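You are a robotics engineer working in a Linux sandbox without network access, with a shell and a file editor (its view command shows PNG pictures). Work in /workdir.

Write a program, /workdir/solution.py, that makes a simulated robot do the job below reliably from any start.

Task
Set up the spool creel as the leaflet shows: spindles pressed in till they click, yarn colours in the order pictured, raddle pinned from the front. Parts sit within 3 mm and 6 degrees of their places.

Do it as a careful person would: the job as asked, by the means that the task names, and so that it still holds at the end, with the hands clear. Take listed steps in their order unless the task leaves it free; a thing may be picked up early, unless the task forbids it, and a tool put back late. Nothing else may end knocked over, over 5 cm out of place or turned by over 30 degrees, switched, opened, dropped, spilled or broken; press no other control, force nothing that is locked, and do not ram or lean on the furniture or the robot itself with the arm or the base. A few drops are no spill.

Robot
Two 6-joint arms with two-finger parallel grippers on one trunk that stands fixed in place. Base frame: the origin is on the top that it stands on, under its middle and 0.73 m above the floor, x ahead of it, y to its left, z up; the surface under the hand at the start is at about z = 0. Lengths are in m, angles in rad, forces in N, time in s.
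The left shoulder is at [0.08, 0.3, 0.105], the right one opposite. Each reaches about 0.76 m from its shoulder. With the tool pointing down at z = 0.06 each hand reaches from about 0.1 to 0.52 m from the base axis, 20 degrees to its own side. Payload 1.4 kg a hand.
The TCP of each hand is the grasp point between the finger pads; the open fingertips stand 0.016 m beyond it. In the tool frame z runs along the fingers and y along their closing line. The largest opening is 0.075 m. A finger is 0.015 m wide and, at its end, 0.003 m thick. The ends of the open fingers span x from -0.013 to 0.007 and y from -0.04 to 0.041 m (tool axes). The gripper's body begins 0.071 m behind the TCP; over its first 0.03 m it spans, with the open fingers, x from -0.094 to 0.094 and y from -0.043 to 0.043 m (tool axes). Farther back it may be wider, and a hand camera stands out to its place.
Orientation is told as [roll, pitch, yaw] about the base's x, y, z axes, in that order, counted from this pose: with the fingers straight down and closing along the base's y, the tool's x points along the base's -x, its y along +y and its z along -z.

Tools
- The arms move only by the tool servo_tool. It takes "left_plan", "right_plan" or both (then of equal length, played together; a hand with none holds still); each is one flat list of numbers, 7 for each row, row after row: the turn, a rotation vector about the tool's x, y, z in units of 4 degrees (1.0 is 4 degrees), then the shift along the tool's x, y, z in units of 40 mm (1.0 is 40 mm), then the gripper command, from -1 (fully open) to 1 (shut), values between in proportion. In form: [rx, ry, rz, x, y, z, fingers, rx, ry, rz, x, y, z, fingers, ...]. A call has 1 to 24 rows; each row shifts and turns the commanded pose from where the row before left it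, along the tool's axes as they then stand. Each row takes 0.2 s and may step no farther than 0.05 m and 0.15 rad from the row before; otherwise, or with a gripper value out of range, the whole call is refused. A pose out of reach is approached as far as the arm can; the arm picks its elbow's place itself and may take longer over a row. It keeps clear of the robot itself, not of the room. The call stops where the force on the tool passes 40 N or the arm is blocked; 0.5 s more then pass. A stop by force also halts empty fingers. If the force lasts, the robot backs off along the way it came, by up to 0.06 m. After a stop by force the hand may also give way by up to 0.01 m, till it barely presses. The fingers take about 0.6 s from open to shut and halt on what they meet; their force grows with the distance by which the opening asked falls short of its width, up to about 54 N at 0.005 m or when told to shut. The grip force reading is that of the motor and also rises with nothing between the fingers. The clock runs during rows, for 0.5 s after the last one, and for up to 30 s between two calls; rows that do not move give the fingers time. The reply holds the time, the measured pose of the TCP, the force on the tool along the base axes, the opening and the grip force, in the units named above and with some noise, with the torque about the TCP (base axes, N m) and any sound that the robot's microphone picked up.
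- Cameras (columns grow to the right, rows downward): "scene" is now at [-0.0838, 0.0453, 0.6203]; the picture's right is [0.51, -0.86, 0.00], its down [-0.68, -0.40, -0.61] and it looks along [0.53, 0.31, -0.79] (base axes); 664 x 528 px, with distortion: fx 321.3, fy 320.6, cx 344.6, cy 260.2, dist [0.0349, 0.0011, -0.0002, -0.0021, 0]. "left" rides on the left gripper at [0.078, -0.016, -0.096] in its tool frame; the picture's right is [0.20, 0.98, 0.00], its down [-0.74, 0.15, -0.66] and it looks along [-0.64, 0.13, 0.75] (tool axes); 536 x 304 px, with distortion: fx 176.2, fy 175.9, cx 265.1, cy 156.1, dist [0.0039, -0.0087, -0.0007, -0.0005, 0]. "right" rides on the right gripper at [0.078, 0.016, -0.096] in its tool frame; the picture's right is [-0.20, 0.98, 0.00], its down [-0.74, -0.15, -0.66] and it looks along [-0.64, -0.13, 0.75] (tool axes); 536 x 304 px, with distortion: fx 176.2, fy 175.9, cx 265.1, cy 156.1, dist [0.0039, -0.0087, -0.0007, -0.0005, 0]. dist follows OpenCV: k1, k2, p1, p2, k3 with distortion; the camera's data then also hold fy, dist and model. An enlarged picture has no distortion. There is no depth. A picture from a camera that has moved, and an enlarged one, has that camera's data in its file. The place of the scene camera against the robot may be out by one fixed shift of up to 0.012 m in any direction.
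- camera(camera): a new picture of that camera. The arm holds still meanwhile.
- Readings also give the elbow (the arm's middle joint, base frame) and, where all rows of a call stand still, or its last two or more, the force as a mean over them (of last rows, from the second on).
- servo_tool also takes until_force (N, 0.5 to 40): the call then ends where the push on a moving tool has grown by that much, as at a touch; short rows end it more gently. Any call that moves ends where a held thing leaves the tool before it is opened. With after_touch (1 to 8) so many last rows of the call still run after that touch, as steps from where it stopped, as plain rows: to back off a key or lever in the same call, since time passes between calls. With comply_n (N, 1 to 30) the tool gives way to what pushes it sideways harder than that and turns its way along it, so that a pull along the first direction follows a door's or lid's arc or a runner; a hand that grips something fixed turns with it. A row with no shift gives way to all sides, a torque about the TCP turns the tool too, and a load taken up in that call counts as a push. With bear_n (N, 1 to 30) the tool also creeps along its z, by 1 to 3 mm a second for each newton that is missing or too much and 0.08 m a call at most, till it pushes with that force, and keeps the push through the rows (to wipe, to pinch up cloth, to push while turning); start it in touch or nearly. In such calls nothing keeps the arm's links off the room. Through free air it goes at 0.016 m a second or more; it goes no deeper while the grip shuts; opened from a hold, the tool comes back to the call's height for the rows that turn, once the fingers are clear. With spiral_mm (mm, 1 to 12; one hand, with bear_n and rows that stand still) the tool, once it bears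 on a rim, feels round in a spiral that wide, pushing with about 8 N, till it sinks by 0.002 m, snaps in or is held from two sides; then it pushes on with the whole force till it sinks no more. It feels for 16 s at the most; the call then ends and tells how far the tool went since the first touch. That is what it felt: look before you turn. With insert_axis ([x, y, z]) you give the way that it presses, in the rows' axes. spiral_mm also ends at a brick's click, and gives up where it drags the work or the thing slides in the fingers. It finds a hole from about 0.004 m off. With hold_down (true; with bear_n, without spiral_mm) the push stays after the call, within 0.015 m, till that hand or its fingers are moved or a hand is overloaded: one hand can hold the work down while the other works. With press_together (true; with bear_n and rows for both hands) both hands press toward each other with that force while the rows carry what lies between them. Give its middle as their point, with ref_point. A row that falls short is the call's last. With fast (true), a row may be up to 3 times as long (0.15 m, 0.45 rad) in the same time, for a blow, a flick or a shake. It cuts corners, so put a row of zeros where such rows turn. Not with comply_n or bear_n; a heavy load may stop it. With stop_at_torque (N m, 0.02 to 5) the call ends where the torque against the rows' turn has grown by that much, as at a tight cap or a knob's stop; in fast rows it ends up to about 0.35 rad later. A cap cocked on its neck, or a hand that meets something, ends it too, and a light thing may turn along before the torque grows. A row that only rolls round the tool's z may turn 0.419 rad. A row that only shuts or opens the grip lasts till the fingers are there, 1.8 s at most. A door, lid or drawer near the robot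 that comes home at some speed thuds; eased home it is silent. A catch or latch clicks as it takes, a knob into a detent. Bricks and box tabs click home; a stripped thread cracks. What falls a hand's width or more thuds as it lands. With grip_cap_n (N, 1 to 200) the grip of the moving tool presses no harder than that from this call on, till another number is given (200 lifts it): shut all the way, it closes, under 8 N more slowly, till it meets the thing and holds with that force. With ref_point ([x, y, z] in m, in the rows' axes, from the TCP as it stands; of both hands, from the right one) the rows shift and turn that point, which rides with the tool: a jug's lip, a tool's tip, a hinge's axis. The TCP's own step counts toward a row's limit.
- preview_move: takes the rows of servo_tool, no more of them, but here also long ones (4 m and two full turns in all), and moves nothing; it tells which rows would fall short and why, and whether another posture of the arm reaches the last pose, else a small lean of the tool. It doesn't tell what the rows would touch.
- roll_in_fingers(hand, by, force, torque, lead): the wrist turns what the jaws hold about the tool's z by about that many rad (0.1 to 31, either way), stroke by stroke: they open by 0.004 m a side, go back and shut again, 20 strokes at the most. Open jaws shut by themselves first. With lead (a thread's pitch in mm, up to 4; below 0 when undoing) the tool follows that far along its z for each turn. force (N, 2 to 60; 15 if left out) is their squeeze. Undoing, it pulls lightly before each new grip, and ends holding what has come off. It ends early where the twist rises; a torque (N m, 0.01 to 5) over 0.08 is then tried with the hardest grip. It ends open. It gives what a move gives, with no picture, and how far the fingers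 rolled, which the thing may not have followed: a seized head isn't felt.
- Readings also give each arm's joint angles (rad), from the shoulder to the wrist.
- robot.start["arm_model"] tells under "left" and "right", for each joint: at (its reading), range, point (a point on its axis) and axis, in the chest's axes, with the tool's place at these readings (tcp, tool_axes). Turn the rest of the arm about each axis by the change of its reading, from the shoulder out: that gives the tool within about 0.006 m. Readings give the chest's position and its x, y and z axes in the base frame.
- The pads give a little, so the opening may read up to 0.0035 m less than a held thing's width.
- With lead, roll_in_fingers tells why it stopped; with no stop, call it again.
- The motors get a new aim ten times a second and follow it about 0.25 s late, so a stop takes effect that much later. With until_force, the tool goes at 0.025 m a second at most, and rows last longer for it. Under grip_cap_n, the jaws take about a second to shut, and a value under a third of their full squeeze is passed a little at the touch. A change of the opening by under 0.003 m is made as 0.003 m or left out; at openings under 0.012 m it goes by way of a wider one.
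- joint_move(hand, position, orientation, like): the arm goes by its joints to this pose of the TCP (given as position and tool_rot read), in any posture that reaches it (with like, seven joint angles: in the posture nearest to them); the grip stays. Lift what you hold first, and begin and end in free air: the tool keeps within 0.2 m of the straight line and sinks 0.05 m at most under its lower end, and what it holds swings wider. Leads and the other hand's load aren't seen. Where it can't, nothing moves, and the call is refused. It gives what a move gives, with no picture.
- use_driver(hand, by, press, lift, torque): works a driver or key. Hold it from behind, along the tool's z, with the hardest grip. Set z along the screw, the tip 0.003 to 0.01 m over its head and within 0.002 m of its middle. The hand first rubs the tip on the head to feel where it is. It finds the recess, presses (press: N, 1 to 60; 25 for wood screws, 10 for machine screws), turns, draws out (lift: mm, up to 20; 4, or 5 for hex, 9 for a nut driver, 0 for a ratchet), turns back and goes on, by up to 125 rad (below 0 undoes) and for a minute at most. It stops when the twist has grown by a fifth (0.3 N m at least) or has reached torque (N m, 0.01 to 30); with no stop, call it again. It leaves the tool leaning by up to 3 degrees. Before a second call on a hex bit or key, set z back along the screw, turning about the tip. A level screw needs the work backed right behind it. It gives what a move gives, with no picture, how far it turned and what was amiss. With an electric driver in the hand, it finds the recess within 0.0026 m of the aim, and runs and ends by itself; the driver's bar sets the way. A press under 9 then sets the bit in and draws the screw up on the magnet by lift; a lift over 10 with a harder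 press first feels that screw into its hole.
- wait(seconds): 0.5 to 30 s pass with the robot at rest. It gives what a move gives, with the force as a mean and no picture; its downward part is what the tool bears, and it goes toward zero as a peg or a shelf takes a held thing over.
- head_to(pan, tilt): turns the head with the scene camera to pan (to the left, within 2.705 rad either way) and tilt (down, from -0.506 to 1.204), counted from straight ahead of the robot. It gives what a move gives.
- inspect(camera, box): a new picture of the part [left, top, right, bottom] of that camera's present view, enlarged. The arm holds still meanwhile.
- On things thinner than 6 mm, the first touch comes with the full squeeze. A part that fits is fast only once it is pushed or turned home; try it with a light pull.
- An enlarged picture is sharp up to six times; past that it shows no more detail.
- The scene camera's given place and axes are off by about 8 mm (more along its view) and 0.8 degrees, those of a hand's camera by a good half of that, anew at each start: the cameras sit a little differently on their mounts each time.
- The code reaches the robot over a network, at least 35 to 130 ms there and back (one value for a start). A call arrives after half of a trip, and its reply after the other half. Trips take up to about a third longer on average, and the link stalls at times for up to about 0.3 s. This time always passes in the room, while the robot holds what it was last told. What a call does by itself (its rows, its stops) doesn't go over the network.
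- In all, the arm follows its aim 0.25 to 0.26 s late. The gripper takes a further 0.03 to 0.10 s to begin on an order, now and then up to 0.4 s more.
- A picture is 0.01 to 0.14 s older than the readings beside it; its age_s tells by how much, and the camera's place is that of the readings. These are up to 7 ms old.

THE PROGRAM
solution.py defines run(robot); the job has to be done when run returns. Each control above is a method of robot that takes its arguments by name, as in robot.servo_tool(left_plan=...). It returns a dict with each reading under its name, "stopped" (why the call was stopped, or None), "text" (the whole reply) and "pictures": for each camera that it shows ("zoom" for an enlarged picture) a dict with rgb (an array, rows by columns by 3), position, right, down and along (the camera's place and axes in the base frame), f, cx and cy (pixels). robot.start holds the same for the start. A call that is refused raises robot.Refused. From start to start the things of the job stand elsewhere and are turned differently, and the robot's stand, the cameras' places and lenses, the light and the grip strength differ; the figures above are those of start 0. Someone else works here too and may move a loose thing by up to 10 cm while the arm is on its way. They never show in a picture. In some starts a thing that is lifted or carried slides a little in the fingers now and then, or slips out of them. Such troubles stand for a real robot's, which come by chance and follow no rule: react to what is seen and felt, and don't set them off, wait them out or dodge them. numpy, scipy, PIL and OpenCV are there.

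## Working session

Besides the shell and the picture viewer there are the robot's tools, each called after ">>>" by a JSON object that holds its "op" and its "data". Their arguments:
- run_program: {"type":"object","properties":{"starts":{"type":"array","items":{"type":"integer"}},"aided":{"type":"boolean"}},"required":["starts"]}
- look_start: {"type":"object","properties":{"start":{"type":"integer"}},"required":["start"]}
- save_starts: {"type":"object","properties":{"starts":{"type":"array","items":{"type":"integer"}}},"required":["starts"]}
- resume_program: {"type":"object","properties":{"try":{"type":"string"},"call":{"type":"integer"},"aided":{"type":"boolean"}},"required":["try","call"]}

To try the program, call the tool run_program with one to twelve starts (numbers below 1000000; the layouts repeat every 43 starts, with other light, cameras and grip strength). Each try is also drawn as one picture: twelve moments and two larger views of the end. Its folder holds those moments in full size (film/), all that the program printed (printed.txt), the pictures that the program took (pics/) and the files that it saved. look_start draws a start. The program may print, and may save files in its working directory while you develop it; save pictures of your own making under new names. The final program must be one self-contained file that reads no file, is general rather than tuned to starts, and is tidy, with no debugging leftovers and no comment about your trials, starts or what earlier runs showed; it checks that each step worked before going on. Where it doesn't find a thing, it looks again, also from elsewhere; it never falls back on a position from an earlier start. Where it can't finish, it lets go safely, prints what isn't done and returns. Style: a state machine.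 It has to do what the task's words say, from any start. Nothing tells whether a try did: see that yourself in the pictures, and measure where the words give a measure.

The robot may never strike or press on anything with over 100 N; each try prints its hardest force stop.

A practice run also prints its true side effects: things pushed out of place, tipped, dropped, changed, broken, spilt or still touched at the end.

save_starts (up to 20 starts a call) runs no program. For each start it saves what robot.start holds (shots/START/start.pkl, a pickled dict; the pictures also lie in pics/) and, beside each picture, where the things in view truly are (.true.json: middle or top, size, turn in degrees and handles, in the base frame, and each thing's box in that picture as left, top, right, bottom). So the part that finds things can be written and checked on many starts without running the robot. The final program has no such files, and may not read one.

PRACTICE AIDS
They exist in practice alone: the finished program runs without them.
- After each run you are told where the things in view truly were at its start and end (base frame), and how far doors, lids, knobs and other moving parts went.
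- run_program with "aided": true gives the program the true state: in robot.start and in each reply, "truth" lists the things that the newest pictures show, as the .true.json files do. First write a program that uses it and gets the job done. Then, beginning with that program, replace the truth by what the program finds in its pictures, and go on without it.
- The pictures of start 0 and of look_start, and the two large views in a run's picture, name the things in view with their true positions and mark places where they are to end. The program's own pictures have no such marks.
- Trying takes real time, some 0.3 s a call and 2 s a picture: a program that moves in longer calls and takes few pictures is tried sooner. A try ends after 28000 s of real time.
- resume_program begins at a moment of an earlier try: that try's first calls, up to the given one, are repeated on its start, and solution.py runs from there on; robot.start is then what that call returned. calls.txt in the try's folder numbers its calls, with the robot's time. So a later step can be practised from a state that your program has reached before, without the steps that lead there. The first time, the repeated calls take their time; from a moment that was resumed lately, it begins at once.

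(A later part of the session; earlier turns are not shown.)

```bash
cd /workdir; wc -l src/*; ls runs | tail -20; df -h . | tail -1; nproc; free -g | head -2
```

```text
   209 src/a_geom.py
   131 src/b_body.py
   143 src/c_vision.py
   255 src/d_kit.py
   317 src/e_robot.py
   244 src/f_plan.py
   127 src/g_look.py
   264 src/h_find.py
     9 src/header.py
   132 src/i_seat.py
   280 src/j_skills.py
   512 src/k_job.py
  2623 total
050_start1
050_start15
050_start17
050_start2
050_start28
050_start36
050_start39
050_start41
050_start57
050_start6
051_start44
051_start46
051_start52
051_start56
051_start57
051_start60
051_start75
051_start78
051_start79
051_start82
/dev/vda        252G   15G   67G  19% /
2
               total        used        free      shared  buff/cache   available
Mem:               3           0           3           0           0           3
```

```bash
cd /workdir; cat src/k_job.py
```

```text
# ----------------------------------------------------------------------------------------------
# Keeping track of where everything is
# ----------------------------------------------------------------------------------------------

READY = np.array([0, -0.1, 0.03, 1.2, 0, 0])
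KIT_RADIUS = 0.65


class Workshop:
    """The robot and what it knows of its table."""

    def __init__(self, robot):
        self.arms = [Arm(robot, "left"), Arm(robot, "right")]
        self.head, self.room = Head(robot), Room(self.arms)
        self.hands = {arm: Hand(self.room, arm) for arm in self.arms}
        self.board = self.first_place = self.colours = None
        self.unseen = np.zeros((0, 3))

    def unfold(self):
        """Lifts both hands over all that stands on the table and swings them out of the head's view."""
        for arm in self.arms:
            arm.sweep(READY, np.r_[arm.parked[0], READY[1:]], arm.parked)

    def park(self, arm):
        if not arm.is_parked:
            self.hands[arm].travel(arm.parked)

    def park_all(self, but=None):
        for arm in self.arms:
            if arm is not but and not arm.held:
                self.park(arm)

    def use(self, arm):
        """Makes room for an arm, sees to it that its errors are known, and returns its hand."""
        self.park_all(arm)
        if not arm.calibrated:
            self.calibrate(arm)
        return self.hands[arm]

    def calibrate(self, arm):
        """Learns an arm's errors from pictures of the known things, taken in several postures."""
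        local = apply(inverse(self.board.pose), arm.stand[:3, 3])
        towards = apply(self.board.pose, (0, np.clip(local[1], -0.25, 0), 0)) - arm.stand[:3, 3]
        ahead = np.array([np.arctan2(towards[1], towards[0]), 0, 0, 0, 0, 0]) + (norm(towards) > 0.5) * np.array([0, 0.2, 0, -0.4, 0, 0])
        postures = [(0, -0.1, 0.05, 1.2, 0, 0), (0.2, 0.25, -0.2, 0.9, -0.4, 0.7), (-0.2, 0, 0.1, 0.9, 0.4, -0.7),
                    (0, -0.3, 0.1, 1.2, 0, 0.3), (0.3, -0.2, 0, 1.3, 0, -0.3), (-0.3, -0.2, 0, 1.3, 0, 0)]
        good, fingers = 0, False
        for q in ahead + postures:
            while self.room.clearance(arm, q[None], WIDEST)[0] < FAR - 0.002 and q[1] > -0.5:
                q[1] -= 0.1
            self.hands[arm].travel(q)
            fingers = fingers or arm.fit_fingers(arm.picture(arm.size * (0.24, 0.3), arm.size * (0.75, 0.8)))
            sight = Sight(self.room, arm, [arm.picture()], marks=self.room.things).run()
            if sight.agrees():
                sight.keep()
                good += 1
            if good == 3:
                arm.calibrated = True
                return
        arm.covariance = arm.covariance + arm.first_covariance
        raise Lost(self.board)

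    def find_board(self):
        """Searches the head's view for the base, from which everything else is then measured."""
        view = self.head.mosaic(3)
        self.room.things += itertools.islice(Scan(self.room, self.head, view, (0.3, 0), 0.8).find(BOARD, 1), 1)
        for self.board in self.room.things:
            Sight(self.room, self.head, [view], {self.board: sliding(self.board, 0.005, 0.02)}).run().keep()
            table = self.unseen = self.worktop()
            scan = self.review(self.head, view, self.board.middle, KIT_RADIUS)
            others = {thing: sliding(thing, 0.002, 0.02) for thing in self.room.things if thing is not self.board and not thing.base}
            Sight(self.room, self.head, [view], others, marks=[self.board]).run().keep()
            self.room.clutter, self.first_place = Clutter(scan), self.board.middle
            self.unseen = np.vstack([self.unseen, table[self.room.clutter.distance(table - EZ * 0.02) < 0.015]])
            self.look_behind_arms(view)
            return True
        return False

    def look_behind_arms(self, view):
        """Swings each parked arm that hides some of the table in the head's view round to the front, and looks there."""
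        points = self.worktop()
        hidden = points[view.inside(view.project(points)) & ~self.room.shows(view, points, self.room.things)]
        for arm in self.arms:
            behind = hidden[norm(hidden - arm.stand[:3, 3], 1) < 0.4]
            if len(behind) > 20:
                self.park_all(arm)
                self.hands[arm].travel(arm.parked * (-0.25, 1, 1, 1, 1, 1))
                self.review(self.head, self.head.mosaic(3), behind.mean(0), 0.25)

    def worktop(self):
        """Points just over all of the table round the base that an arm can work on."""
        points = table_grid(self.board.middle, KIT_RADIUS, 0.03).reshape(-1, 3)
        away = self.room.arm_distance(points)
        behind = apply(inverse(self.board.pose), points)[:, 0] > 0.35
        return points[(away > 0.08) & (away < 0.68) & (points[:, 0] > -0.03) & ~behind] + EZ * 0.03

    def take_bearings(self, camera, view, marks):
        """Sets a camera right by the known things in its view, allowing for more error if they don't show at first."""
        known = camera.covariance
        for doubt in (0, 0.1, 0.3):
            camera.covariance = known + doubt * camera.first_covariance
            sight = Sight(self.room, camera, [view], marks=marks).run()
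            if sight.agrees() and (not doubt or sum(sight.count.values()) > 200):
                sight.keep()
                return sight
        camera.covariance = known
        return Sight(self.room, camera, [view], marks=marks).run()

    def review(self, camera, view, centre, radius, doubted=None):
        """Brings what is known of a part of the table up to date from a view. doubted is a thing that may have moved."""
        room = self.room
        standing = [thing for thing in room.things if not any(thing is arm.held for arm in self.arms)]
        sight = self.take_bearings(camera, view, [thing for thing in standing if not doubted or doubted not in (thing, thing.base)])
        scan = Scan(room, camera, view, centre, radius)
        for thing in standing:
            if thing is doubted or (sight.misses(thing) and not thing.home and norm(thing.middle[:2] - centre[:2]) < radius + 0.1):
                self.follow(thing, scan)
        for kind, count in KIT.items():
            if kind is not RESTS or not room.clutter:
                for thing in scan.find(kind, count - len(room.of(kind))):
                    room.things.append(thing)
                    if room.clutter:
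                        room.clutter.leave_out([thing])
        for leaflet in room.of(LEAFLET):
            self.colours = self.colours or scan.read_leaflet(leaflet)
        seen = room.shows(view, self.unseen, room.things) & (np.abs(self.unseen - centre)[:, :2].max(1) < radius)
        self.unseen = self.unseen[~seen]
        return scan

    def follow(self, thing, scan):
        """Finds a thing anew that doesn't show at its place; a part that isn't near is forgotten."""
        found, rating = scan.confirm(thing.kind, thing.pose, thing.base, thing)
        if rating < 0.6 and thing.kind in FIXTURES:
            found = next(scan.find(thing.kind, 1, thing), thing)
        if rating >= 0.6 or thing.kind in FIXTURES:
            thing.pose = found.pose
        else:
            self.room.things.remove(thing)

    def relocate(self, fixture):
        """Finds a fixture that has been moved, with the head's camera or else with a hand's."""
        before = fixture.pose
        for arm in self.arms:
            self.park(arm)
            arm.covariance = arm.covariance + 0.02 * arm.first_covariance
        self.review(self.head, self.head.mosaic(3), fixture.middle, 0.2, fixture)
        if fixture.pose is before and any(arm.calibrated for arm in self.arms):
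            self.look_at(fixture.middle)

    def make_room(self, need, bearable, near):
        """Slides the base a little aside, by a spool near a point, if the cost need() isn't bearable; tells whether it did."""
        room, board = self.room, self.board
        start, now, options = board.pose, need(), []
        for distance, angle in itertools.product((0.02, 0.04), range(0, 360, 30)) if now > bearable else ():
            shift = turn(EZ * angle * DEG) @ EX * distance
            board.pose = shifted(start, shift)
            if room.space_round(board) > 0.006 and norm(board.middle - self.first_place) < 0.043:
                options.append((need(), shift))
        board.pose = start
        cost, shift = min(options, key=lambda option: option[0], default=(now, None))
        spools = sorted((spool for spool in room.of(SPOOL) if spool.home), key=lambda spool: norm(spool.middle - near))
        if cost > now - 1 or not spools:
            return False
        hold, spool = min(((room.hold_to_slide(spool, shift), spool) for spool in spools[:3]), key=lambda choice: choice[0].cost)
        note('CHOOSE', 'shift by ' + spool.name, hold.arm.name, describe(hold.grasp), 'cost %.1f' % hold.cost, 'via%.0f,%.0f:%.1f>%.1f' % (*shift[:2] * 1000, now, cost))  #DEV
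        if hold.cost < np.inf:
            self.use(hold.arm).drag(spool, hold, shift)
        return hold.cost < np.inf

    def examine(self, seat):
        """Looks at the part in a seat from its side; tells whether it is home."""
        for arm in self.nearest_arms(seat.part.middle):
            if len(self.room.side_views(arm, seat.part)):
                hand = self.use(arm)
                for q in self.room.side_views(arm, seat.part)[:6:2]:
                    if self.room.way(arm, q, arm.opening):
                        hand.travel(q)
                        home = hand.check_seated(seat)
                        if home is not None:
                            return home
        raise Lost(seat.part)

    def nearest_arms(self, target):
        """The arms that are free to look at a point, the handiest first."""
        busy = [arm for arm in self.arms if arm.held]
        return busy or sorted(self.arms, key=lambda arm: norm(target - arm.stand[:3, 3]) - 0.1 * arm.calibrated + 0.15 * arm.is_parked)

    def face(self, target):
        """Points a hand's camera at a point; returns that arm, or None if none can get there."""
        for arm in self.nearest_arms(target):
            if len(self.room.viewpoints(arm, target, 0.3)):
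                hand = self.use(arm)
                for q in self.room.viewpoints(arm, target, 0.3)[:3]:
                    if self.room.way(arm, q, arm.opening):
                        hand.travel(q)
                        return arm
        return None

    def look_at(self, target, radius=0.2):
        """Reviews the table round a point with a hand's camera; tells whether one could get there."""
        arm = self.face(target)
        if arm:
            self.review(arm, arm.mosaic(2), target, radius)
        return arm is not None

    def look_further(self, wanted):
        """Looks at the unseen part of the table that is most wanted; tells whether there was one.

        wanted gives a weight for each of some points.
        """
        weights = (norm(self.unseen[:, None] - self.unseen, -1) < 0.12) @ wanted(self.unseen)
        if weights.max(initial=0) < 3:
            return False
        target = self.unseen[weights.argmax()]
        self.unseen = self.unseen[norm(self.unseen - target, 1) > 0.05]
        if not self.look_at(target):
            self.unseen = self.unseen[norm(self.unseen - target, 1) > 0.1]
        return True


# ----------------------------------------------------------------------------------------------
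# The job: a state machine. Each state is a method that returns the next state.
# ----------------------------------------------------------------------------------------------

PATIENCE = 8


class Job:
    def __init__(self, robot):
        self.robot, self.shop = robot, Workshop(robot)
        self.room = self.shop.room
        self.steps = []
        self.seat = self.part = self.hold = self.stopover = self.lost = None
        self.stop, self.setbacks, self.checked = 0, 0, False

    @property
    def seats(self):
        return [seat for step in self.steps for seat in step]

    @property
    def hand(self):
        return self.shop.hands[self.hold.arm]

    @property
    def holding(self):
        return self.hold is not None and self.hold.arm.held is not None

    def run(self, state):
        while state:
            trace_state(self, state)  #DEV
            try:
                state = state()
            except (Setback, self.robot.Refused) as trouble:
                state = self.note_setback(trouble, state)

    def note_setback(self, trouble, state):
        print(f"Setback in '{state.__name__}': {trouble}")
        note('SETBACK', state.__name__, trouble)  #DEV
        self.setbacks += 1
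        self.lost = getattr(trouble, "thing", self.lost)
        if self.seat:
            self.seat.setbacks += 1
        if state in (self.give_up, self.finish):
            return self.report
        if self.setbacks > 5 * PATIENCE or (self.seat.setbacks if self.seat else self.setbacks) > PATIENCE:
            return self.give_up
        return self.recover if self.shop.board else self.survey

    def survey(self):
        """Finds the kit with the head's camera, turning the head until the base is in view."""
        shop = self.shop
        shop.unfold()
        for pan in (None, 0.0, 0.8, -0.8):
            if pan is not None:
                shop.head.turn_to(pan, 0.95)
            if shop.find_board():
                return self.look_round
        return self.give_up

    def look_round(self):
        """Looks into the corners near the parts that were hidden from the head, and reads the leaflet."""
        shop = self.shop
        middles = np.array([thing.middle for thing in self.room.things if thing.kind in PARTS or thing is shop.board])
        if shop.look_further(lambda points: 1.0 * (norm(points[:, None] - middles, -1).min(1, initial=1) < 0.2)):
            return self.look_round
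        if not shop.colours:
            leaflets = [apply(leaflet.pose, on_leaflet(np.zeros((1, 2)))[0]) for leaflet in self.room.of(LEAFLET)]
            shop.look_at(leaflets[0] if leaflets else apply(shop.board.pose, (0.2, 0, 0.05)), 0.3)
        if not shop.colours:
            raise Setback("the leaflet can't be read")
        self.steps = seats_as_pictured(self.room, shop.colours)
        return self.choose

    def choose(self):
        """Takes up the next seat of the leaflet's first step that isn't done."""
        waiting = next(filter(None, ([seat for seat in step if not seat.done] for step in self.steps)), None)
        if not waiting:
            self.seat = None
            return self.check_all
        self.seat, self.room.tight = min(waiting, key=lambda seat: seat.setbacks), False
        if self.seat.part:
            return self.examine
        if not any(map(self.seat.takes, self.room.things)):
            return self.search
        return self.make_room if self.seat.kind is PIN else self.plan

    def make_room(self):
        """Slides the base aside where a pin's seat is too near an arm's foot for the hand."""
        pin = next(filter(self.seat.takes, self.room.things))

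        def need():
            return max(self.room.least_cost(PIN, lambda arm, grasp: seat.hold(arm, pin, grasp)[0]) for seat in self.steps[-1] if not seat.part)

        if self.seat.setbacks < PATIENCE // 2 and self.shop.make_room(need, 7.5, self.seat.pose()[:3, 3]):
            self.seat.setbacks += 1
            return self.make_room
        return self.plan

    def search(self):
        """Looks for a part for the seat: where it was last, then from the head, then all over the table."""
        shop = self.shop

        def found():
            return any(map(self.seat.takes, self.room.things))

        last = self.part.middle * (1, 1, 0) if self.part and self.seat.takes(self.part) else None
        if last is not None and shop.look_at(last + EZ * 0.03) and found():
            return self.choose
        shop.park_all()
        view = shop.head.mosaic(3)
        shop.review(shop.head, view, shop.board.middle, KIT_RADIUS)
        if not found():
            shop.look_behind_arms(view)
        hidden, shop.unseen = shop.unseen, shop.worktop()
        centre = last if last is not None else hidden.mean(0) if len(hidden) else shop.board.middle
        while not found() and shop.look_further(lambda points: 1 / (0.5 + 2 * norm(points - centre, 1))):
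            pass
        if not found():
            self.seat.setbacks += PATIENCE // 2
            raise Setback(f"no part for the {self.seat.name} is to be found")
        return self.choose

    def plan(self):
        """Chooses the part, the arm and the grasp. A pin is first pushed some way out of its block where that helps."""
        seat = self.seat
        parts = sorted(filter(seat.takes, self.room.things), key=lambda part: norm(part.middle - seat.pose()[:3, 3]))[:4]
        cost, self.part, self.hold, self.stopover = cheapest_route(seat, parts)
        for pin in parts:
            if cost > 5 and pin.base and pin.base.kind is BLOCK:
                with pin.supposed_at(pushed_out(pin)):
                    helps = cheapest_route(seat, [pin]).cost < cost - 1
                if helps and (hold := self.room.best_push(pin, FROM_BEHIND, behind(pin, self.room))).cost < np.inf:
                    self.part, self.hold = pin, hold
                    return self.push_out
        if cost == np.inf and not self.room.tight:
            self.room.tight = True
            return self.plan
        if cost == np.inf:
            return self.free_part
        note('CHOOSE', seat.name, self.hold.arm.name, describe(self.hold.grasp), 'cost %.1f' % cost, ('via' if self.stopover else '') + ('viaTIGHT' if self.room.tight else ''))  #DEV
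        return self.reach

    def free_part(self):
        """Slides the base aside where the part lies too near it for the fingers."""
        room, part = self.room, self.part

        def need():
            return room.least_cost(part.kind, lambda arm, grasp: room.hold(arm, part, grasp, source_of(part, room), True))

        if part.base or not self.shop.make_room(need, 7.5, part.middle):
            raise Setback(f"no grasp gets a part to the {self.seat.name}")
        self.seat.setbacks += 1
        return self.choose

    def push_out(self):
        """Pushes a pin from behind, so that its head stands clear of the block."""
        hand, pin = self.shop.use(self.hold.arm), self.part
        note('CHOOSE', 'push-out', self.hold.arm.name, describe(self.hold.grasp), 'cost %.1f' % self.hold.cost, 'via')  #DEV
        hand.travel(hand.arm.joints(shifted(self.hold.tool, behind(pin, self.room).way)), 0)
        hand.push_out(pin, inverse(behind(pin, self.room).pose) @ self.hold.tool, pushed_out(pin))
        return self.plan

    def reach(self):
        """Brings the open fingers before the part and measures it from there."""
        hold, part = self.hold, self.part
        hand = self.shop.use(hold.arm)
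        part.pose = hold.tool @ inverse(hold.grasp.tool)
        hold.arm.trouble[self.seat, [grasp is hold.grasp for grasp in part.kind.grasps].index(True)] += 0.5
        hand.travel(hold.arm.joints(hold.tool @ pose(-EZ * STANDOFF)), hold.grasp.width + self.room.slack)
        hand.size_up(part)
        if self.room.hold(hold.arm, part, hold.grasp, source_of(part, self.room), True).cost == np.inf:
            raise Setback(f"there is no room for the fingers at the {part.name}")
        return self.grasp

    def grasp(self):
        self.hand.grasp(self.part, self.hold.grasp, source_of(self.part, self.room))
        return self.set_down if self.stopover else self.carry

    def carry(self):
        """Takes the part, as it now sits in the fingers, to just before its seat."""
        arm, seat = self.hold.arm, self.seat
        hold, self.stop = seat.hold(arm, self.part, self.hold.grasp, arm.grip)
        if hold.cost == np.inf:
            return self.set_down
        seat.board.slots = [(seat.kind, seat.spot)]
        seat.spin = seat.spin @ pose(rotation=(inverse(seat.pose()) @ hold.tool @ arm.grip)[:3, :3])
        self.hand.travel(arm.joints(shifted(hold.tool, seat.place(self.stop).way)))
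        return self.insert

    def insert(self):
        self.hand.insert(self.seat, self.stop)
        return self.release

    def release(self):
        """Lets go of the part in its seat and checks that it stays home."""
        seat, part = self.seat, self.part
        part.sit_in(seat.board)
        self.hand.let_go(self.hold.grasp.width + part.kind.release)
        if part.kind.pushes:
            return self.examine
        part.home = bool(self.hand.check_seated(seat))
        return self.choose

    def push(self):
        """Pushes a part that is part way in its seat home with the fingertips."""
        seat, place = self.seat, self.seat.place(0)
        self.hold = self.room.best_push(seat.part, seat.kind.pushes, place)
        if self.hold.cost == np.inf:
            raise Setback(f"the fingertips can't get at the {seat.name}")
        note('PUSH', seat.name, self.hold.arm.name, describe(self.hold.grasp), 'cost %.1f' % self.hold.cost)  #DEV
        hand = self.shop.use(self.hold.arm)
        hand.travel(hand.arm.joints(shifted(self.hold.tool, 0.7 * place.way)), 0)
        hand.push_home(seat, inverse(place.pose) @ self.hold.tool, min(0.004 + 0.001 * seat.setbacks, 0.007))
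        return self.examine if seat.setbacks % 3 else self.choose

    def examine(self):
        """Checks from the side whether the part in the seat is home, and sees to it if it isn't."""
        seat = self.seat
        self.part = seat.part
        self.part.home = self.shop.examine(seat)
        if self.part.home:
            return self.choose
        seat.setbacks += 1
        if seat.setbacks > PATIENCE or any(seat in other.under and other.part for other in self.seats):
            return self.give_up
        return self.push if seat.kind.pushes else self.plan

    def set_down(self):
        """Puts the held part on the table, from where it is taken anew."""
        arm, grasp = self.hold.arm, self.hold.grasp
        places = ([self.stopover] if self.stopover else []) + stopovers(self.part, self.room)
        holds = ((self.room.hold_over(arm, self.part, grasp, place, arm.grip), place) for place in places)
        hold, place = next(((hold, place) for hold, place in holds if hold.cost < 6), (None, None))
        self.stopover = None
        if not hold:
            raise Setback(f"there is no place to put the {self.part.name} down")
        self.hand.travel(arm.joints(shifted(hold.tool, place.way)))
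        self.hand.set_down(hold.tool @ arm.grip, grasp.width + self.room.slack)
        return self.choose if self.seat.setbacks <= PATIENCE else self.finish

    def recover(self):
        """Gets the hand clear, finds out what it holds and where a lost thing is, and goes on from there."""
        shop, lost, self.lost = self.shop, self.lost, None
        for hand in shop.hands.values():
            slipped = hand.get_clear()
            lost = slipped or lost
        if lost and lost.kind in PARTS and not lost.home:
            lost.sit_in(None)
            self.room.things[:] = [thing for thing in self.room.things if thing is not lost]
        if lost:
            shop.look_at(lost.middle * (1, 1, 0) + EZ * 0.03) if lost.kind in PARTS else shop.relocate(lost)
        if self.holding:
            self.hand.check_grip()
            return self.carry if self.seat.setbacks % 3 and not self.stopover else self.set_down
        return self.choose if self.steps else self.look_round

    def check_all(self):
        """Looks over the whole creel; a part that doesn't show in its seat is examined anew."""
        board, parts = self.shop.board, [seat.part for seat in self.seats]
        arm = None if self.checked else self.shop.face(board.middle + EZ * 0.04)
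        if not arm:
            return self.finish
        self.checked = True
        sight = Sight(self.room, arm, [arm.picture()], {board: sliding(board, 0.002, 0.016)}, marks=self.room.things).run()
        note('CHECK', {seat.name: (round(sight.support.get(seat.part, 0), 2), round(sight.share(seat.part), 1)) for seat in self.seats})  #DEV
        for part in parts:
            part.home = not sight.misses(part)
        return self.finish if all(part.home for part in parts) else self.choose

    def give_up(self):
        """Puts down what is held."""
        if self.holding:
            self.seat.setbacks += PATIENCE
            self.hand.get_clear()
        if self.holding:
            self.set_down()
        return self.finish

    def finish(self):
        self.shop.park_all()
        return self.report

    def report(self):
        missing = [seat.name for seat in self.seats if not seat.done] if self.steps else ["all of it"]
        print("Not done: " + ", ".join(missing) if missing else "The creel is set up.")


def run(robot):
    job = Job(robot)
    job.run(job.survey)
```

```bash
cd /workdir; cat src/h_find.py; cat src/g_look.py
```

```text
# ----------------------------------------------------------------------------------------------
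# Finding things whose place is not known
# ----------------------------------------------------------------------------------------------

DIRECTIONS = 12


def edge_strengths(rgb):
    """How clear an edge is at each pixel, and the angle of its normal."""
    xx = xy = yy = level = 0
    for channel in cv2.split(rgb):
        smooth = cv2.GaussianBlur(channel.astype(np.float32), (0, 0), 0.6)
        across, down = (cv2.Sobel(smooth, -1, *order, scale=0.25) for order in ((1, 0), (0, 1)))
        xx, xy, yy, level = xx + across * across, xy + across * down, yy + down * down, level + smooth / 3
    slope = np.sqrt((xx + yy + np.hypot(xx - yy, 2 * xy)) / 2) / (level + 50)
    return np.dstack([np.clip((slope - 0.04) / 0.14, 0, 1), np.arctan2(2 * xy, xx - yy) / 2])


def edge_maps(rgb):
    """For each direction, how much more clearly than round about an edge runs near each pixel."""
    clear, angle = cv2.split(in_bands(edge_strengths, rgb))
    maps = np.zeros((DIRECTIONS, *np.add(clear.shape, 2)), np.int8)
    for k in range(DIRECTIONS):
        near = cv2.dilate(clear * np.exp(-8 * np.sin(angle - k * np.pi / DIRECTIONS) ** 2), np.ones((3, 3)))
        maps[k, 1:-1, 1:-1] = 100 * (near - 0.6 * cv2.GaussianBlur(near, (0, 0), 6))
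    return maps


def in_bands(function, rows):
    """Applies a function to a long array bit by bit, which spares memory."""
    return np.concatenate([function(band) for band in np.array_split(rows, 12)])


def table_grid(centre, radius, step):
    """A square of points on the table, row by row."""
    ticks = np.arange(-int(radius / step), int(radius / step) + 1) * step
    return np.stack(np.meshgrid(centre[0] + ticks, centre[1] + ticks, [0.0], indexing="ij"), -1)[:, :, 0]


def tint(colours, table):
    """Redness, blueness and lightness of colours, counted from the table's."""
    red, green, blue = np.moveaxis(np.log((colours + np.float32(4)) / np.float32(table + 4)), -1, 0)
    return np.stack([red - green, blue - green, (red + green) / 2], -1)


def tint_miss(seen, wanted):
    """How far tints are from the nearest wanted one, where 1 is as far as light and shade can take them."""
    least = np.float32(np.inf)
    for one in np.float32(wanted):
        weights = np.float32([1, 0.7, 0.22]) / (0.1 + 0.25 * norm(one[:2]))
        least = np.minimum(least, np.square(seen - one) @ np.square(weights))
    return np.sqrt(least)


def yarn_of(seen):
    return min(YARNS, key=lambda name: tint_miss(seen, [YARNS[name]]))


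class Scan:
    """Searches a view, round about a point of the table, for things that rest on a level."""

    def __init__(self, room, camera, view, centre, radius):
        self.room, self.camera, self.view, self.centre, self.radius = room, camera, view, centre, radius
        self.edges, self.likeness = {}, {}
        points = table_grid(centre, max(radius, 0.2), 0.015).reshape(-1, 3)
        colours = view.sample(view.project(points[room.shows(view, points)]))
        wooden = colours[(colours[:, 0] > 1.1 * colours[:, 1]) & (colours[:, 1] > 1.25 * colours[:, 2])]
        self.table = np.median(wooden, 0) if len(wooden) else view.rgb.mean((0, 1))

    def tints_at(self, points):
        return tint(self.view.sample(self.view.project(points)), self.table)

    def tints_of(self, thing, skip=()):
        points = apply(thing.pose, thing.kind.core)
        shown = self.room.shows(self.view, points, [thing, *skip])
        return self.tints_at(points[shown] if shown.any() else points)

    def suits(self, thing, skip=()):
        """A weight from 0.4 to 1 for how well the view's colours at a thing suit it."""
        wanted = [YARNS[thing.colour]] if thing.colour else thing.kind.tints
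        return min(1, 0.4 + (tint_miss(self.tints_of(thing, skip), wanted) < 1).mean())

    def stands_out(self, thing, skip=()):
        """The share of a thing's surroundings in the view that is of another colour than itself."""
        shape = thing.kind.shape
        points = np.random.default_rng(0).uniform(shape.low - 0.012, shape.high + 0.012, (400, 3))
        beside = apply(thing.pose, points[np.isinf(shape.first_hit(apply(inverse(thing.pose), self.view.eye[:3, 3]), points, 0.004))])
        return (tint_miss(self.tints_at(beside), [np.median(self.tints_of(thing, skip), 0)]) > 0.8).mean()

    def scores(self, kind, placed, offsets):
        """How well a kind's edges and colours meet those in the view, for a pose shifted by each of the offsets."""
        view, back = self.view, inverse(self.view.eye)
        depth = apply(back @ placed, kind.middle)[2]
        points, tangents = visible_edges(None, kind.shape, back @ placed, most=70)
        if depth < 0.05 or len(points) < 12:
            return np.zeros(len(offsets))
        scale = 0.5 ** (max(0, round(2 * np.log2(view.f * kind.grain / depth / 3))) / 2)
        if (scale, kind) not in self.likeness:
            small = cv2.resize(view.rgb, None, fx=scale, fy=scale, interpolation=cv2.INTER_AREA)
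            self.edges[scale] = self.edges[scale] if scale in self.edges else edge_maps(small)
            self.likeness = {key: image for key, image in self.likeness.items() if key[1] is kind}
            self.likeness[scale, kind] = np.pad(in_bands(lambda band: np.exp(-tint_miss(tint(band, self.table), kind.tints) ** 2), small), 1)

        def cells(points):
            x, y, z = (apply(back @ placed, points).T[:, None] + (offsets @ back[:3, :3].T).T[..., None]).astype(np.float32)
            z = view.f * scale / np.maximum(z, 0.02)
            return tuple(np.clip(v * z + (middle + 0.5) * scale + 1, 0, size - 1).astype(int)
                         for v, middle, size in zip((y, x), view.centre[::-1], self.edges[scale].shape[1:]))

        _, normals = edge_normals(view, back @ placed, points, tangents)
        directions = np.round(np.arctan2(normals[:, 1], normals[:, 0]) * DIRECTIONS / np.pi).astype(int) % DIRECTIONS
        return self.edges[scale][(directions, *cells(points))].mean(1) / 100 * np.sqrt(self.likeness[scale, kind][cells(kind.core[:24])].mean(1))

    def guesses(self, kind):
        """Poses at which a kind may rest, on the table or on the base, the likeliest first."""
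        found, grid = [], table_grid(self.centre, self.radius, kind.grain)
        on_board, in_reach = np.zeros(grid.shape[:2], bool), (self.room.arm_distance(grid) < 0.76) & (grid[..., 0] > -0.01)
        for board in self.room.of(BOARD) if kind in PARTS else ():
            on_board = (np.abs(apply(inverse(board.pose), grid)[..., :2]) < BOARD.shape.high[:2]).all(-1)
        for rest, raised in itertools.product(kind.rests, np.unique(on_board)):
            rest = shifted(rest, EZ * BOARD_TOP * raised)
            middle = apply(rest, kind.middle)
            reach = norm(apply(rest, kind.corners)[:, :2] - middle[:2], 1).max()
            alike = cv2.medianBlur(np.uint8(tint_miss(self.tints_at(grid + EZ * middle[2]), kind.tints) < 0.8), 3)
            spots = grid[(cv2.dilate(alike, np.ones((5, 5))) > 0) & in_reach & (on_board == raised)]
            spots = spots[self.room.shows(self.view, spots + EZ * middle[2]) | (reach > 0.1)]
            cells = np.unique(np.round(spots / max(0.08, 2 * reach)), axis=0, return_inverse=True)[1].ravel()
            upright = abs(rest[2, 2]) > 0.8
            period = 2 * np.pi / (len(kind.turns) if upright else 1)
            count = 1 if upright and kind.round else int(period * reach / kind.grain / 1.2)
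            for yaw, cell in itertools.product(np.arange(count) * period / count, np.unique(cells)):
                if kind not in (BOARD, LEAFLET, BLOCK) or abs(wrapped(yaw)) < 0.8:
                    here = spots[cells == cell]
                    placed = pose(here.mean(0), turn(EZ * yaw)) @ shifted(rest, -middle * (1, 1, 0))
                    scores = self.scores(kind, placed, here - here.mean(0))
                    for apart in (0.008, 0.025, 0.025, 0.025, 0.025):
                        k = scores.argmax()
                        found.append((scores[k], shifted(placed, here[k] - here.mean(0))))
                        scores[norm(here - here[k], 1) < apart] = 0
        chosen = []
        for score, placed in sorted(found, key=lambda entry: -entry[0])[:1000]:
            near = [other for other in chosen if norm(apply(placed, kind.middle) - apply(other, kind.middle)) < 0.025]
            if score > 0.15 and len(near) < 2 and len(chosen) < 40 and not any(kind.alike(placed, other, 2 * kind.grain) for other in near):
                chosen.append(placed)
        return chosen

    def confirm(self, kind, guess, base=None, old=None):
        """Fits a kind near a guess; returns the thing and how well it shows. old is a thing that it may be."""
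        thing, room = Thing(kind, guess), self.room
        thing.sit_in(base)
        family = [other for other in room.things if old and old in (other, other.base)]
        if room.crowded(thing, 0.006, family):
            return thing, 0.0
        shift = 0.002 if base else kind.grain
        spreads = sliding(thing, shift, 2 * shift / norm(kind.corners[-1] - kind.middle))
        sight = Sight(room, self.camera, [self.view], {thing: spreads}, marks=[], steady=bool(room.things), unseen=family).run()
        thing.pose = sight.state(sight.fit.x)[1][thing]
        thing.colour = yarn_of(np.median(self.tints_of(thing, family), 0)) if kind is SPOOL else None
        from_behind = kind is LEAFLET and apply(inverse(thing.pose), self.view.eye[:3, 3])[0] > -0.1
        twin = thing.colour and any(other.colour == thing.colour for other in room.things if other is not old)
        if room.crowded(thing, 0.002, family) or sight.share(thing) < 0.4 or from_behind or twin:
            return thing, 0.0
        rating = sight.support[thing] * self.suits(thing, family)
        if kind is SPOOL:
            rating += self.stands_out(thing, family) - 1 + (0.17 if thing.pose[2, 2] > 0.9 else 0.4 * (sight.share(thing) - 0.9))
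        elif kind is POST:
            rating += 0.5 * (self.stands_out(thing, family) - 0.8)
        elif kind is SPINDLE and not base:
            rating *= min(1, 4 * (tint_miss(self.tints_of(thing, family), [BLACK]) < 1).mean())
        elif rating > 0.45 and not old:
            rating += 0.1 * self.filled_slots(thing)
        return thing, rating

    def filled_slots(self, fixture):
        """How many of a fixture's slots show their parts, which speaks for it."""
        self.room.things.append(fixture)
        count = sum(self.confirm(part, fixture.pose @ slot, fixture)[1] > 0.55 for part, slot in fixture.slots)
        self.room.things.remove(fixture)
        return count

    def find(self, kind, most, old=None):
        """Yields up to so many things of a kind, those that show best first, each one after the last is in the room."""
        slots = [(base.pose @ slot, base) for base in self.room.things for part, slot in base.slots if part is kind]
        for guesses in (slots, None):
            if guesses is None and most > 0:
                guesses = [(guess, None) for guess in self.guesses(kind)]
            while guesses and most > 0:
                rated = sorted((self.confirm(kind, guess, base, old) for guess, base in guesses), key=lambda entry: -entry[1])
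                thing, rating = rated[0]
                trace_found(thing, rating)  #DEV
                if rating < (0.55 if thing.base or old else 0.68 if kind in PARTS or kind.slots else 0.62):
                    break
                yield thing
                most -= 1
                guesses = [(other.pose, other.base) for other, rating in rated[1:] if rating > 0.4]

    def read_leaflet(self, leaflet):
        """The yarn colours that the leaflet's view from above has at the base's holes, or None."""
        angles = np.arange(12) * np.pi / 6
        discs = on_leaflet((HOLES[:, None] + 0.015 * np.c_[np.cos(angles), np.sin(angles)]).reshape(-1, 2))
        margin = on_leaflet(np.c_[np.full(9, 0.13), np.linspace(-0.15, 0.15, 9)])
        points = apply(leaflet.pose, np.vstack([discs, margin]))
        if not self.room.shows(self.view, points, [leaflet]).all():
            return None
        tints = self.tints_at(points)
        printed = np.median(tints[:len(discs)].reshape(len(HOLES), -1, 3), 1) - np.median(tints[len(discs):], 0)
        real = PAPER + printed * (1.45, 1.45, 1.1)
        colours = [yarn_of(one) for one in real]
        note('leaflet', colours, tint_miss(real, SPOOL.tints))  #DEV
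        return colours if len(set(colours)) == len(HOLES) and tint_miss(real, SPOOL.tints).max() < 1.5 else None


class Clutter:
    """How near points are to whatever stands on the table and is no part of the kit, and where the table was seen bare."""

    STEP, LEVELS, STEEPEST = 0.01, 24, 7.5

    def __init__(self, scan):
        room, view = scan.room, scan.view
        scan.edges.clear()
        grid = table_grid((0.9, 0), 1.0, self.STEP)[:100]
        columns = (grid[:, :, None] + np.outer(np.arange(self.LEVELS) * self.STEP, EZ)).reshape(-1, 3)
        strange = in_bands(lambda band: self.unlike_table(tint(band, scan.table)), view.smooth)
        strange = np.maximum(cv2.dilate(strange, np.ones((9, 9))), cv2.dilate(strange.clip(0, 1), np.ones((17, 17))))
        signs = in_bands(lambda points: view.sample(view.project(points), strange) * room.shows(view, points), columns)
        solid = np.cumprod(signs.reshape(-1, self.LEVELS) > (np.arange(self.LEVELS) < 4), 1) > 0
        feet = grid.reshape(-1, 3)
        bare = ~solid[:, 0] & room.shows(view, feet, room.things)
        inside = ndimage.distance_transform_edt(solid[:, 0].reshape(grid.shape[:2])).reshape(-1, 1)
        solid &= np.arange(self.LEVELS) < self.STEEPEST * inside
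        solid[(feet[:, 0] < 0.1) | ~solid[:, 2] | (room.arm_distance(feet) < 0.13)] = False
        for thing in room.things:
            bare[thing.kind.shape.distance(apply(inverse(thing.pose), feet)) < 0.025] = True
        self.origin, self.eye, self.solid = grid[0, 0], view.eye[:3, 3], solid.reshape(*grid.shape[:2], -1)
        self.bare = ndimage.distance_transform_edt(ndimage.binary_closing(bare.reshape(grid.shape[:2]))) * self.STEP
        self.leave_out(room.things)

    def leave_out(self, things):
        """Takes out what is in line with known things, as seen from the head."""
        cells = np.argwhere(self.solid)
        for thing in things:
            back = inverse(thing.pose)
            in_line = thing.kind.shape.first_hit(apply(back, self.eye), apply(back, self.origin + cells * self.STEP), 0.015) < 2
            self.solid[tuple(cells[in_line].T)] = False
        self.solid[0, 0] = True
        self.distances = ndimage.distance_transform_edt(~self.solid) * self.STEP

    @staticmethod
    def unlike_table(tints):
        """2 where something plainly isn't the table, 1 at faint edges, which are all that shows of a bare metal rod."""
        contrast = cv2.morphologyEx(tints, cv2.MORPH_GRADIENT, np.ones((3, 3))).max(-1)
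        return np.uint8(np.where((norm(tints[..., :2], -1) > 0.25) | (contrast > 0.25), 2, contrast > 0.1))

    def cells(self, points):
        return np.clip(np.round((points - self.origin) / self.STEP).astype(int), 0, np.array(self.distances.shape) - 1)

    def distance(self, points):
        cells = self.cells(points)
        return self.distances[tuple(cells.T)] + norm(points - self.origin - cells * self.STEP, 1) - self.STEP

    def bare_round(self, points):
        return self.bare[tuple(self.cells(points).T[:2])]


# ----------------------------------------------------------------------------------------------
# Measuring things whose place is roughly known
# ----------------------------------------------------------------------------------------------


def sliding(thing, shift, spin=0.0):
    """Spreads of a thing that may lie elsewhere on its level and be turned on it. The raddle's rests raise it a little."""
    upright = thing.kind.round and abs(thing.pose[2, 2]) > 0.9
    return np.array([shift, shift, 0.0015 * (thing.kind is RADDLE), 0, 0, 0 if upright else spin])


def wobbling(shift, lean):
    """Spreads of a thing that may be off in every way."""
    return np.array([shift] * 3 + [lean] * 3)


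class Sight:
    """One picture, fitted to the camera's error, the loose things' poses and the grip of a held one.

    loose maps things, bases first, to their spreads in the room's axes, gripped are those of the held
    part in the tool's axes, and marks are things whose poses are taken as known.
    """

    def __init__(self, room, camera, views, loose=None, gripped=None, marks=None, steady=False, unseen=()):
        self.camera, self.views, self.view, self.loose = camera, views, views[0], dict(loose or {})
        self.held = camera.held if gripped is not None else None
        self.marks = [t for t in room.things if t.kind in FIXTURES] if marks is None else marks
        self.eye = camera.eye()
        spreads = list(self.loose.values()) + ([gripped] if self.held else [])
        self.used = np.r_[np.ones(6), *spreads] > 0
        covariance = np.diag(np.r_[np.zeros(6), *spreads] ** 2)
        covariance[:6, :6] = camera.spread() * (1e-4 if steady else 1)
        if self.held and gripped[0] < 0.003:
            ray = unit(camera.grip[:3, 3] - camera.seat()[:3, 3])
            across = np.eye(3) - 0.97 * np.outer(ray, ray)
            covariance[-6:-3, -6:-3] = across @ covariance[-6:-3, -6:-3] @ across
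        self.covariance = covariance[self.used][:, self.used]

        back = inverse(self.eye)
        self.hiders = [(t, t.kind.shape, back @ t.pose, 0.0002) for t in room.things if t not in unseen and self.shows(t.corners())]
        for arm in room.arms:
            if arm is camera:
                self.hiders.append((arm, gripper_shape(arm.opening), inverse(arm.seat()), 0.0005))
            else:
                self.hiders += [(arm, shape, back @ link, 0.004) for shape, link in zip(LINKS, arm.links())
                                if self.shows(apply(link, shape.corners()))]
        self.things = list(self.loose) + ([self.held] if self.held else []) + [t for t in self.marks if t not in self.loose and self.shows(t.corners())]
        self.fit, self.support, self.close_support, self.count = None, {}, {}, {}

    def shows(self, corners):
        local = apply(inverse(self.eye), corners)
        pixels = self.view.pixels(local)
        return local[:, 2].max() > 0 and (pixels.max(0) > -20).all() and (pixels.min(0) < self.view.size + 20).all()

    def state(self, x):
        """The camera's pose, the loose things' poses and the grip at the parameters x."""
        steps = np.zeros(len(self.used))
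        steps[self.used] = x
        steps = steps.reshape(-1, 6)
        poses = {}
        for thing, step in zip(self.loose, steps[1:]):
            placed = poses[thing.base] @ thing.local if thing.base in poses else thing.pose
            poses[thing] = nudged(placed @ pose(thing.pivot), step) @ pose(-thing.pivot)
        grip = self.held and nudged(pose(PAD), steps[-1]) @ pose(-PAD) @ self.camera.grip
        return nudged(self.eye, steps[0]), poses, grip

    def scene(self, x):
        eye, poses, grip = self.state(x)
        placed = {t: inverse(eye) @ poses.get(t, t.pose) for t in self.things}
        if self.held:
            placed[self.held] = inverse(self.camera.seat()) @ grip
        return [(view, t.kind.shape, placed[t], [(shape, placed.get(owner, at), grow) for owner, shape, at, grow in self.hiders if owner is not t])
                for view in self.shown for t in self.things]

    def run(self):
        if not self.things:
            return self
        self.shown, spread = self.views[:1], 0.0
        for x in np.linalg.cholesky(self.covariance).T:
            moves = [self.view.pixels(apply(a[2], t.kind.middle)) - self.view.pixels(apply(b[2], t.kind.middle))
                     for t, a, b in zip(self.things, self.scene(0.01 * x), self.scene(0 * x))]
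            spread = spread + (norm(np.array(moves), 1) / 0.01) ** 2
        reach = np.clip(2.5 * np.sqrt(np.min(spread) if not self.loose and not self.held else np.max(spread[:len(self.loose) + bool(self.held)])), 8, 70)
        self.fit = Fit(self.scene, self.covariance).run(int(reach), 12 if reach < 20 else 40)
        self.support, self.count = dict(zip(self.things, self.fit.support)), dict(zip(self.things, self.fit.counts))
        if len(self.views) > 1:
            self.shown = self.views
            self.fit = Fit(self.scene, self.covariance, self.fit.x).run(8, 0)
        self.close_support = dict(zip(self.things, self.fit.support[-len(self.things):]))
        trace_sight(self, reach)  #DEV
        return self

    def share(self, thing):
        """How much of a thing is in the picture and not hidden."""
        whole = visible_edges(None, thing.kind.shape, inverse(self.eye) @ thing.pose)[0]
        return self.count.get(thing, 0) / max(len(whole), 1)

    def mean_support(self, things):
        """How well those of some things that show clearly are borne out, by the wide view and the close one."""
        shown = [(2 * self.support[t] + self.close_support[t] * (t.kind in PARTS)) / (2 + (t.kind in PARTS)) for t in things if self.count.get(t, 0) >= 25]
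        return np.mean(shown) if shown else 0

    def sees(self, thing):
        return self.count.get(thing, 0) >= 12 and self.support[thing] >= (0.4 if thing.kind is PIN else 0.55)

    def misses(self, thing):
        """Tells whether a thing that ought to show well doesn't."""
        return self.count.get(thing, 0) >= 40 and self.support[thing] < 0.4 and (thing.kind is BOARD or self.share(thing) > 0.6)

    def agrees(self):
        """Tells whether the picture bears out most of what is known."""
        return sum(self.support[t] * self.count[t] for t in self.things) > max(60, 0.55 * sum(self.count.values()))

    def keep(self):
        """Takes over what the fit has found."""
        eye, poses, grip = self.state(self.fit.x)
        self.camera.learn(self.fit.x[:6], self.fit.covariance[:6, :6])
        for view in self.views:
            view.eye = eye
        for thing, placed in poses.items():
            thing.pose = placed
        if self.held:
            self.camera.grip = grip
        if self.camera.held:
            self.camera.held.pose = self.camera.tool() @ self.camera.grip
```

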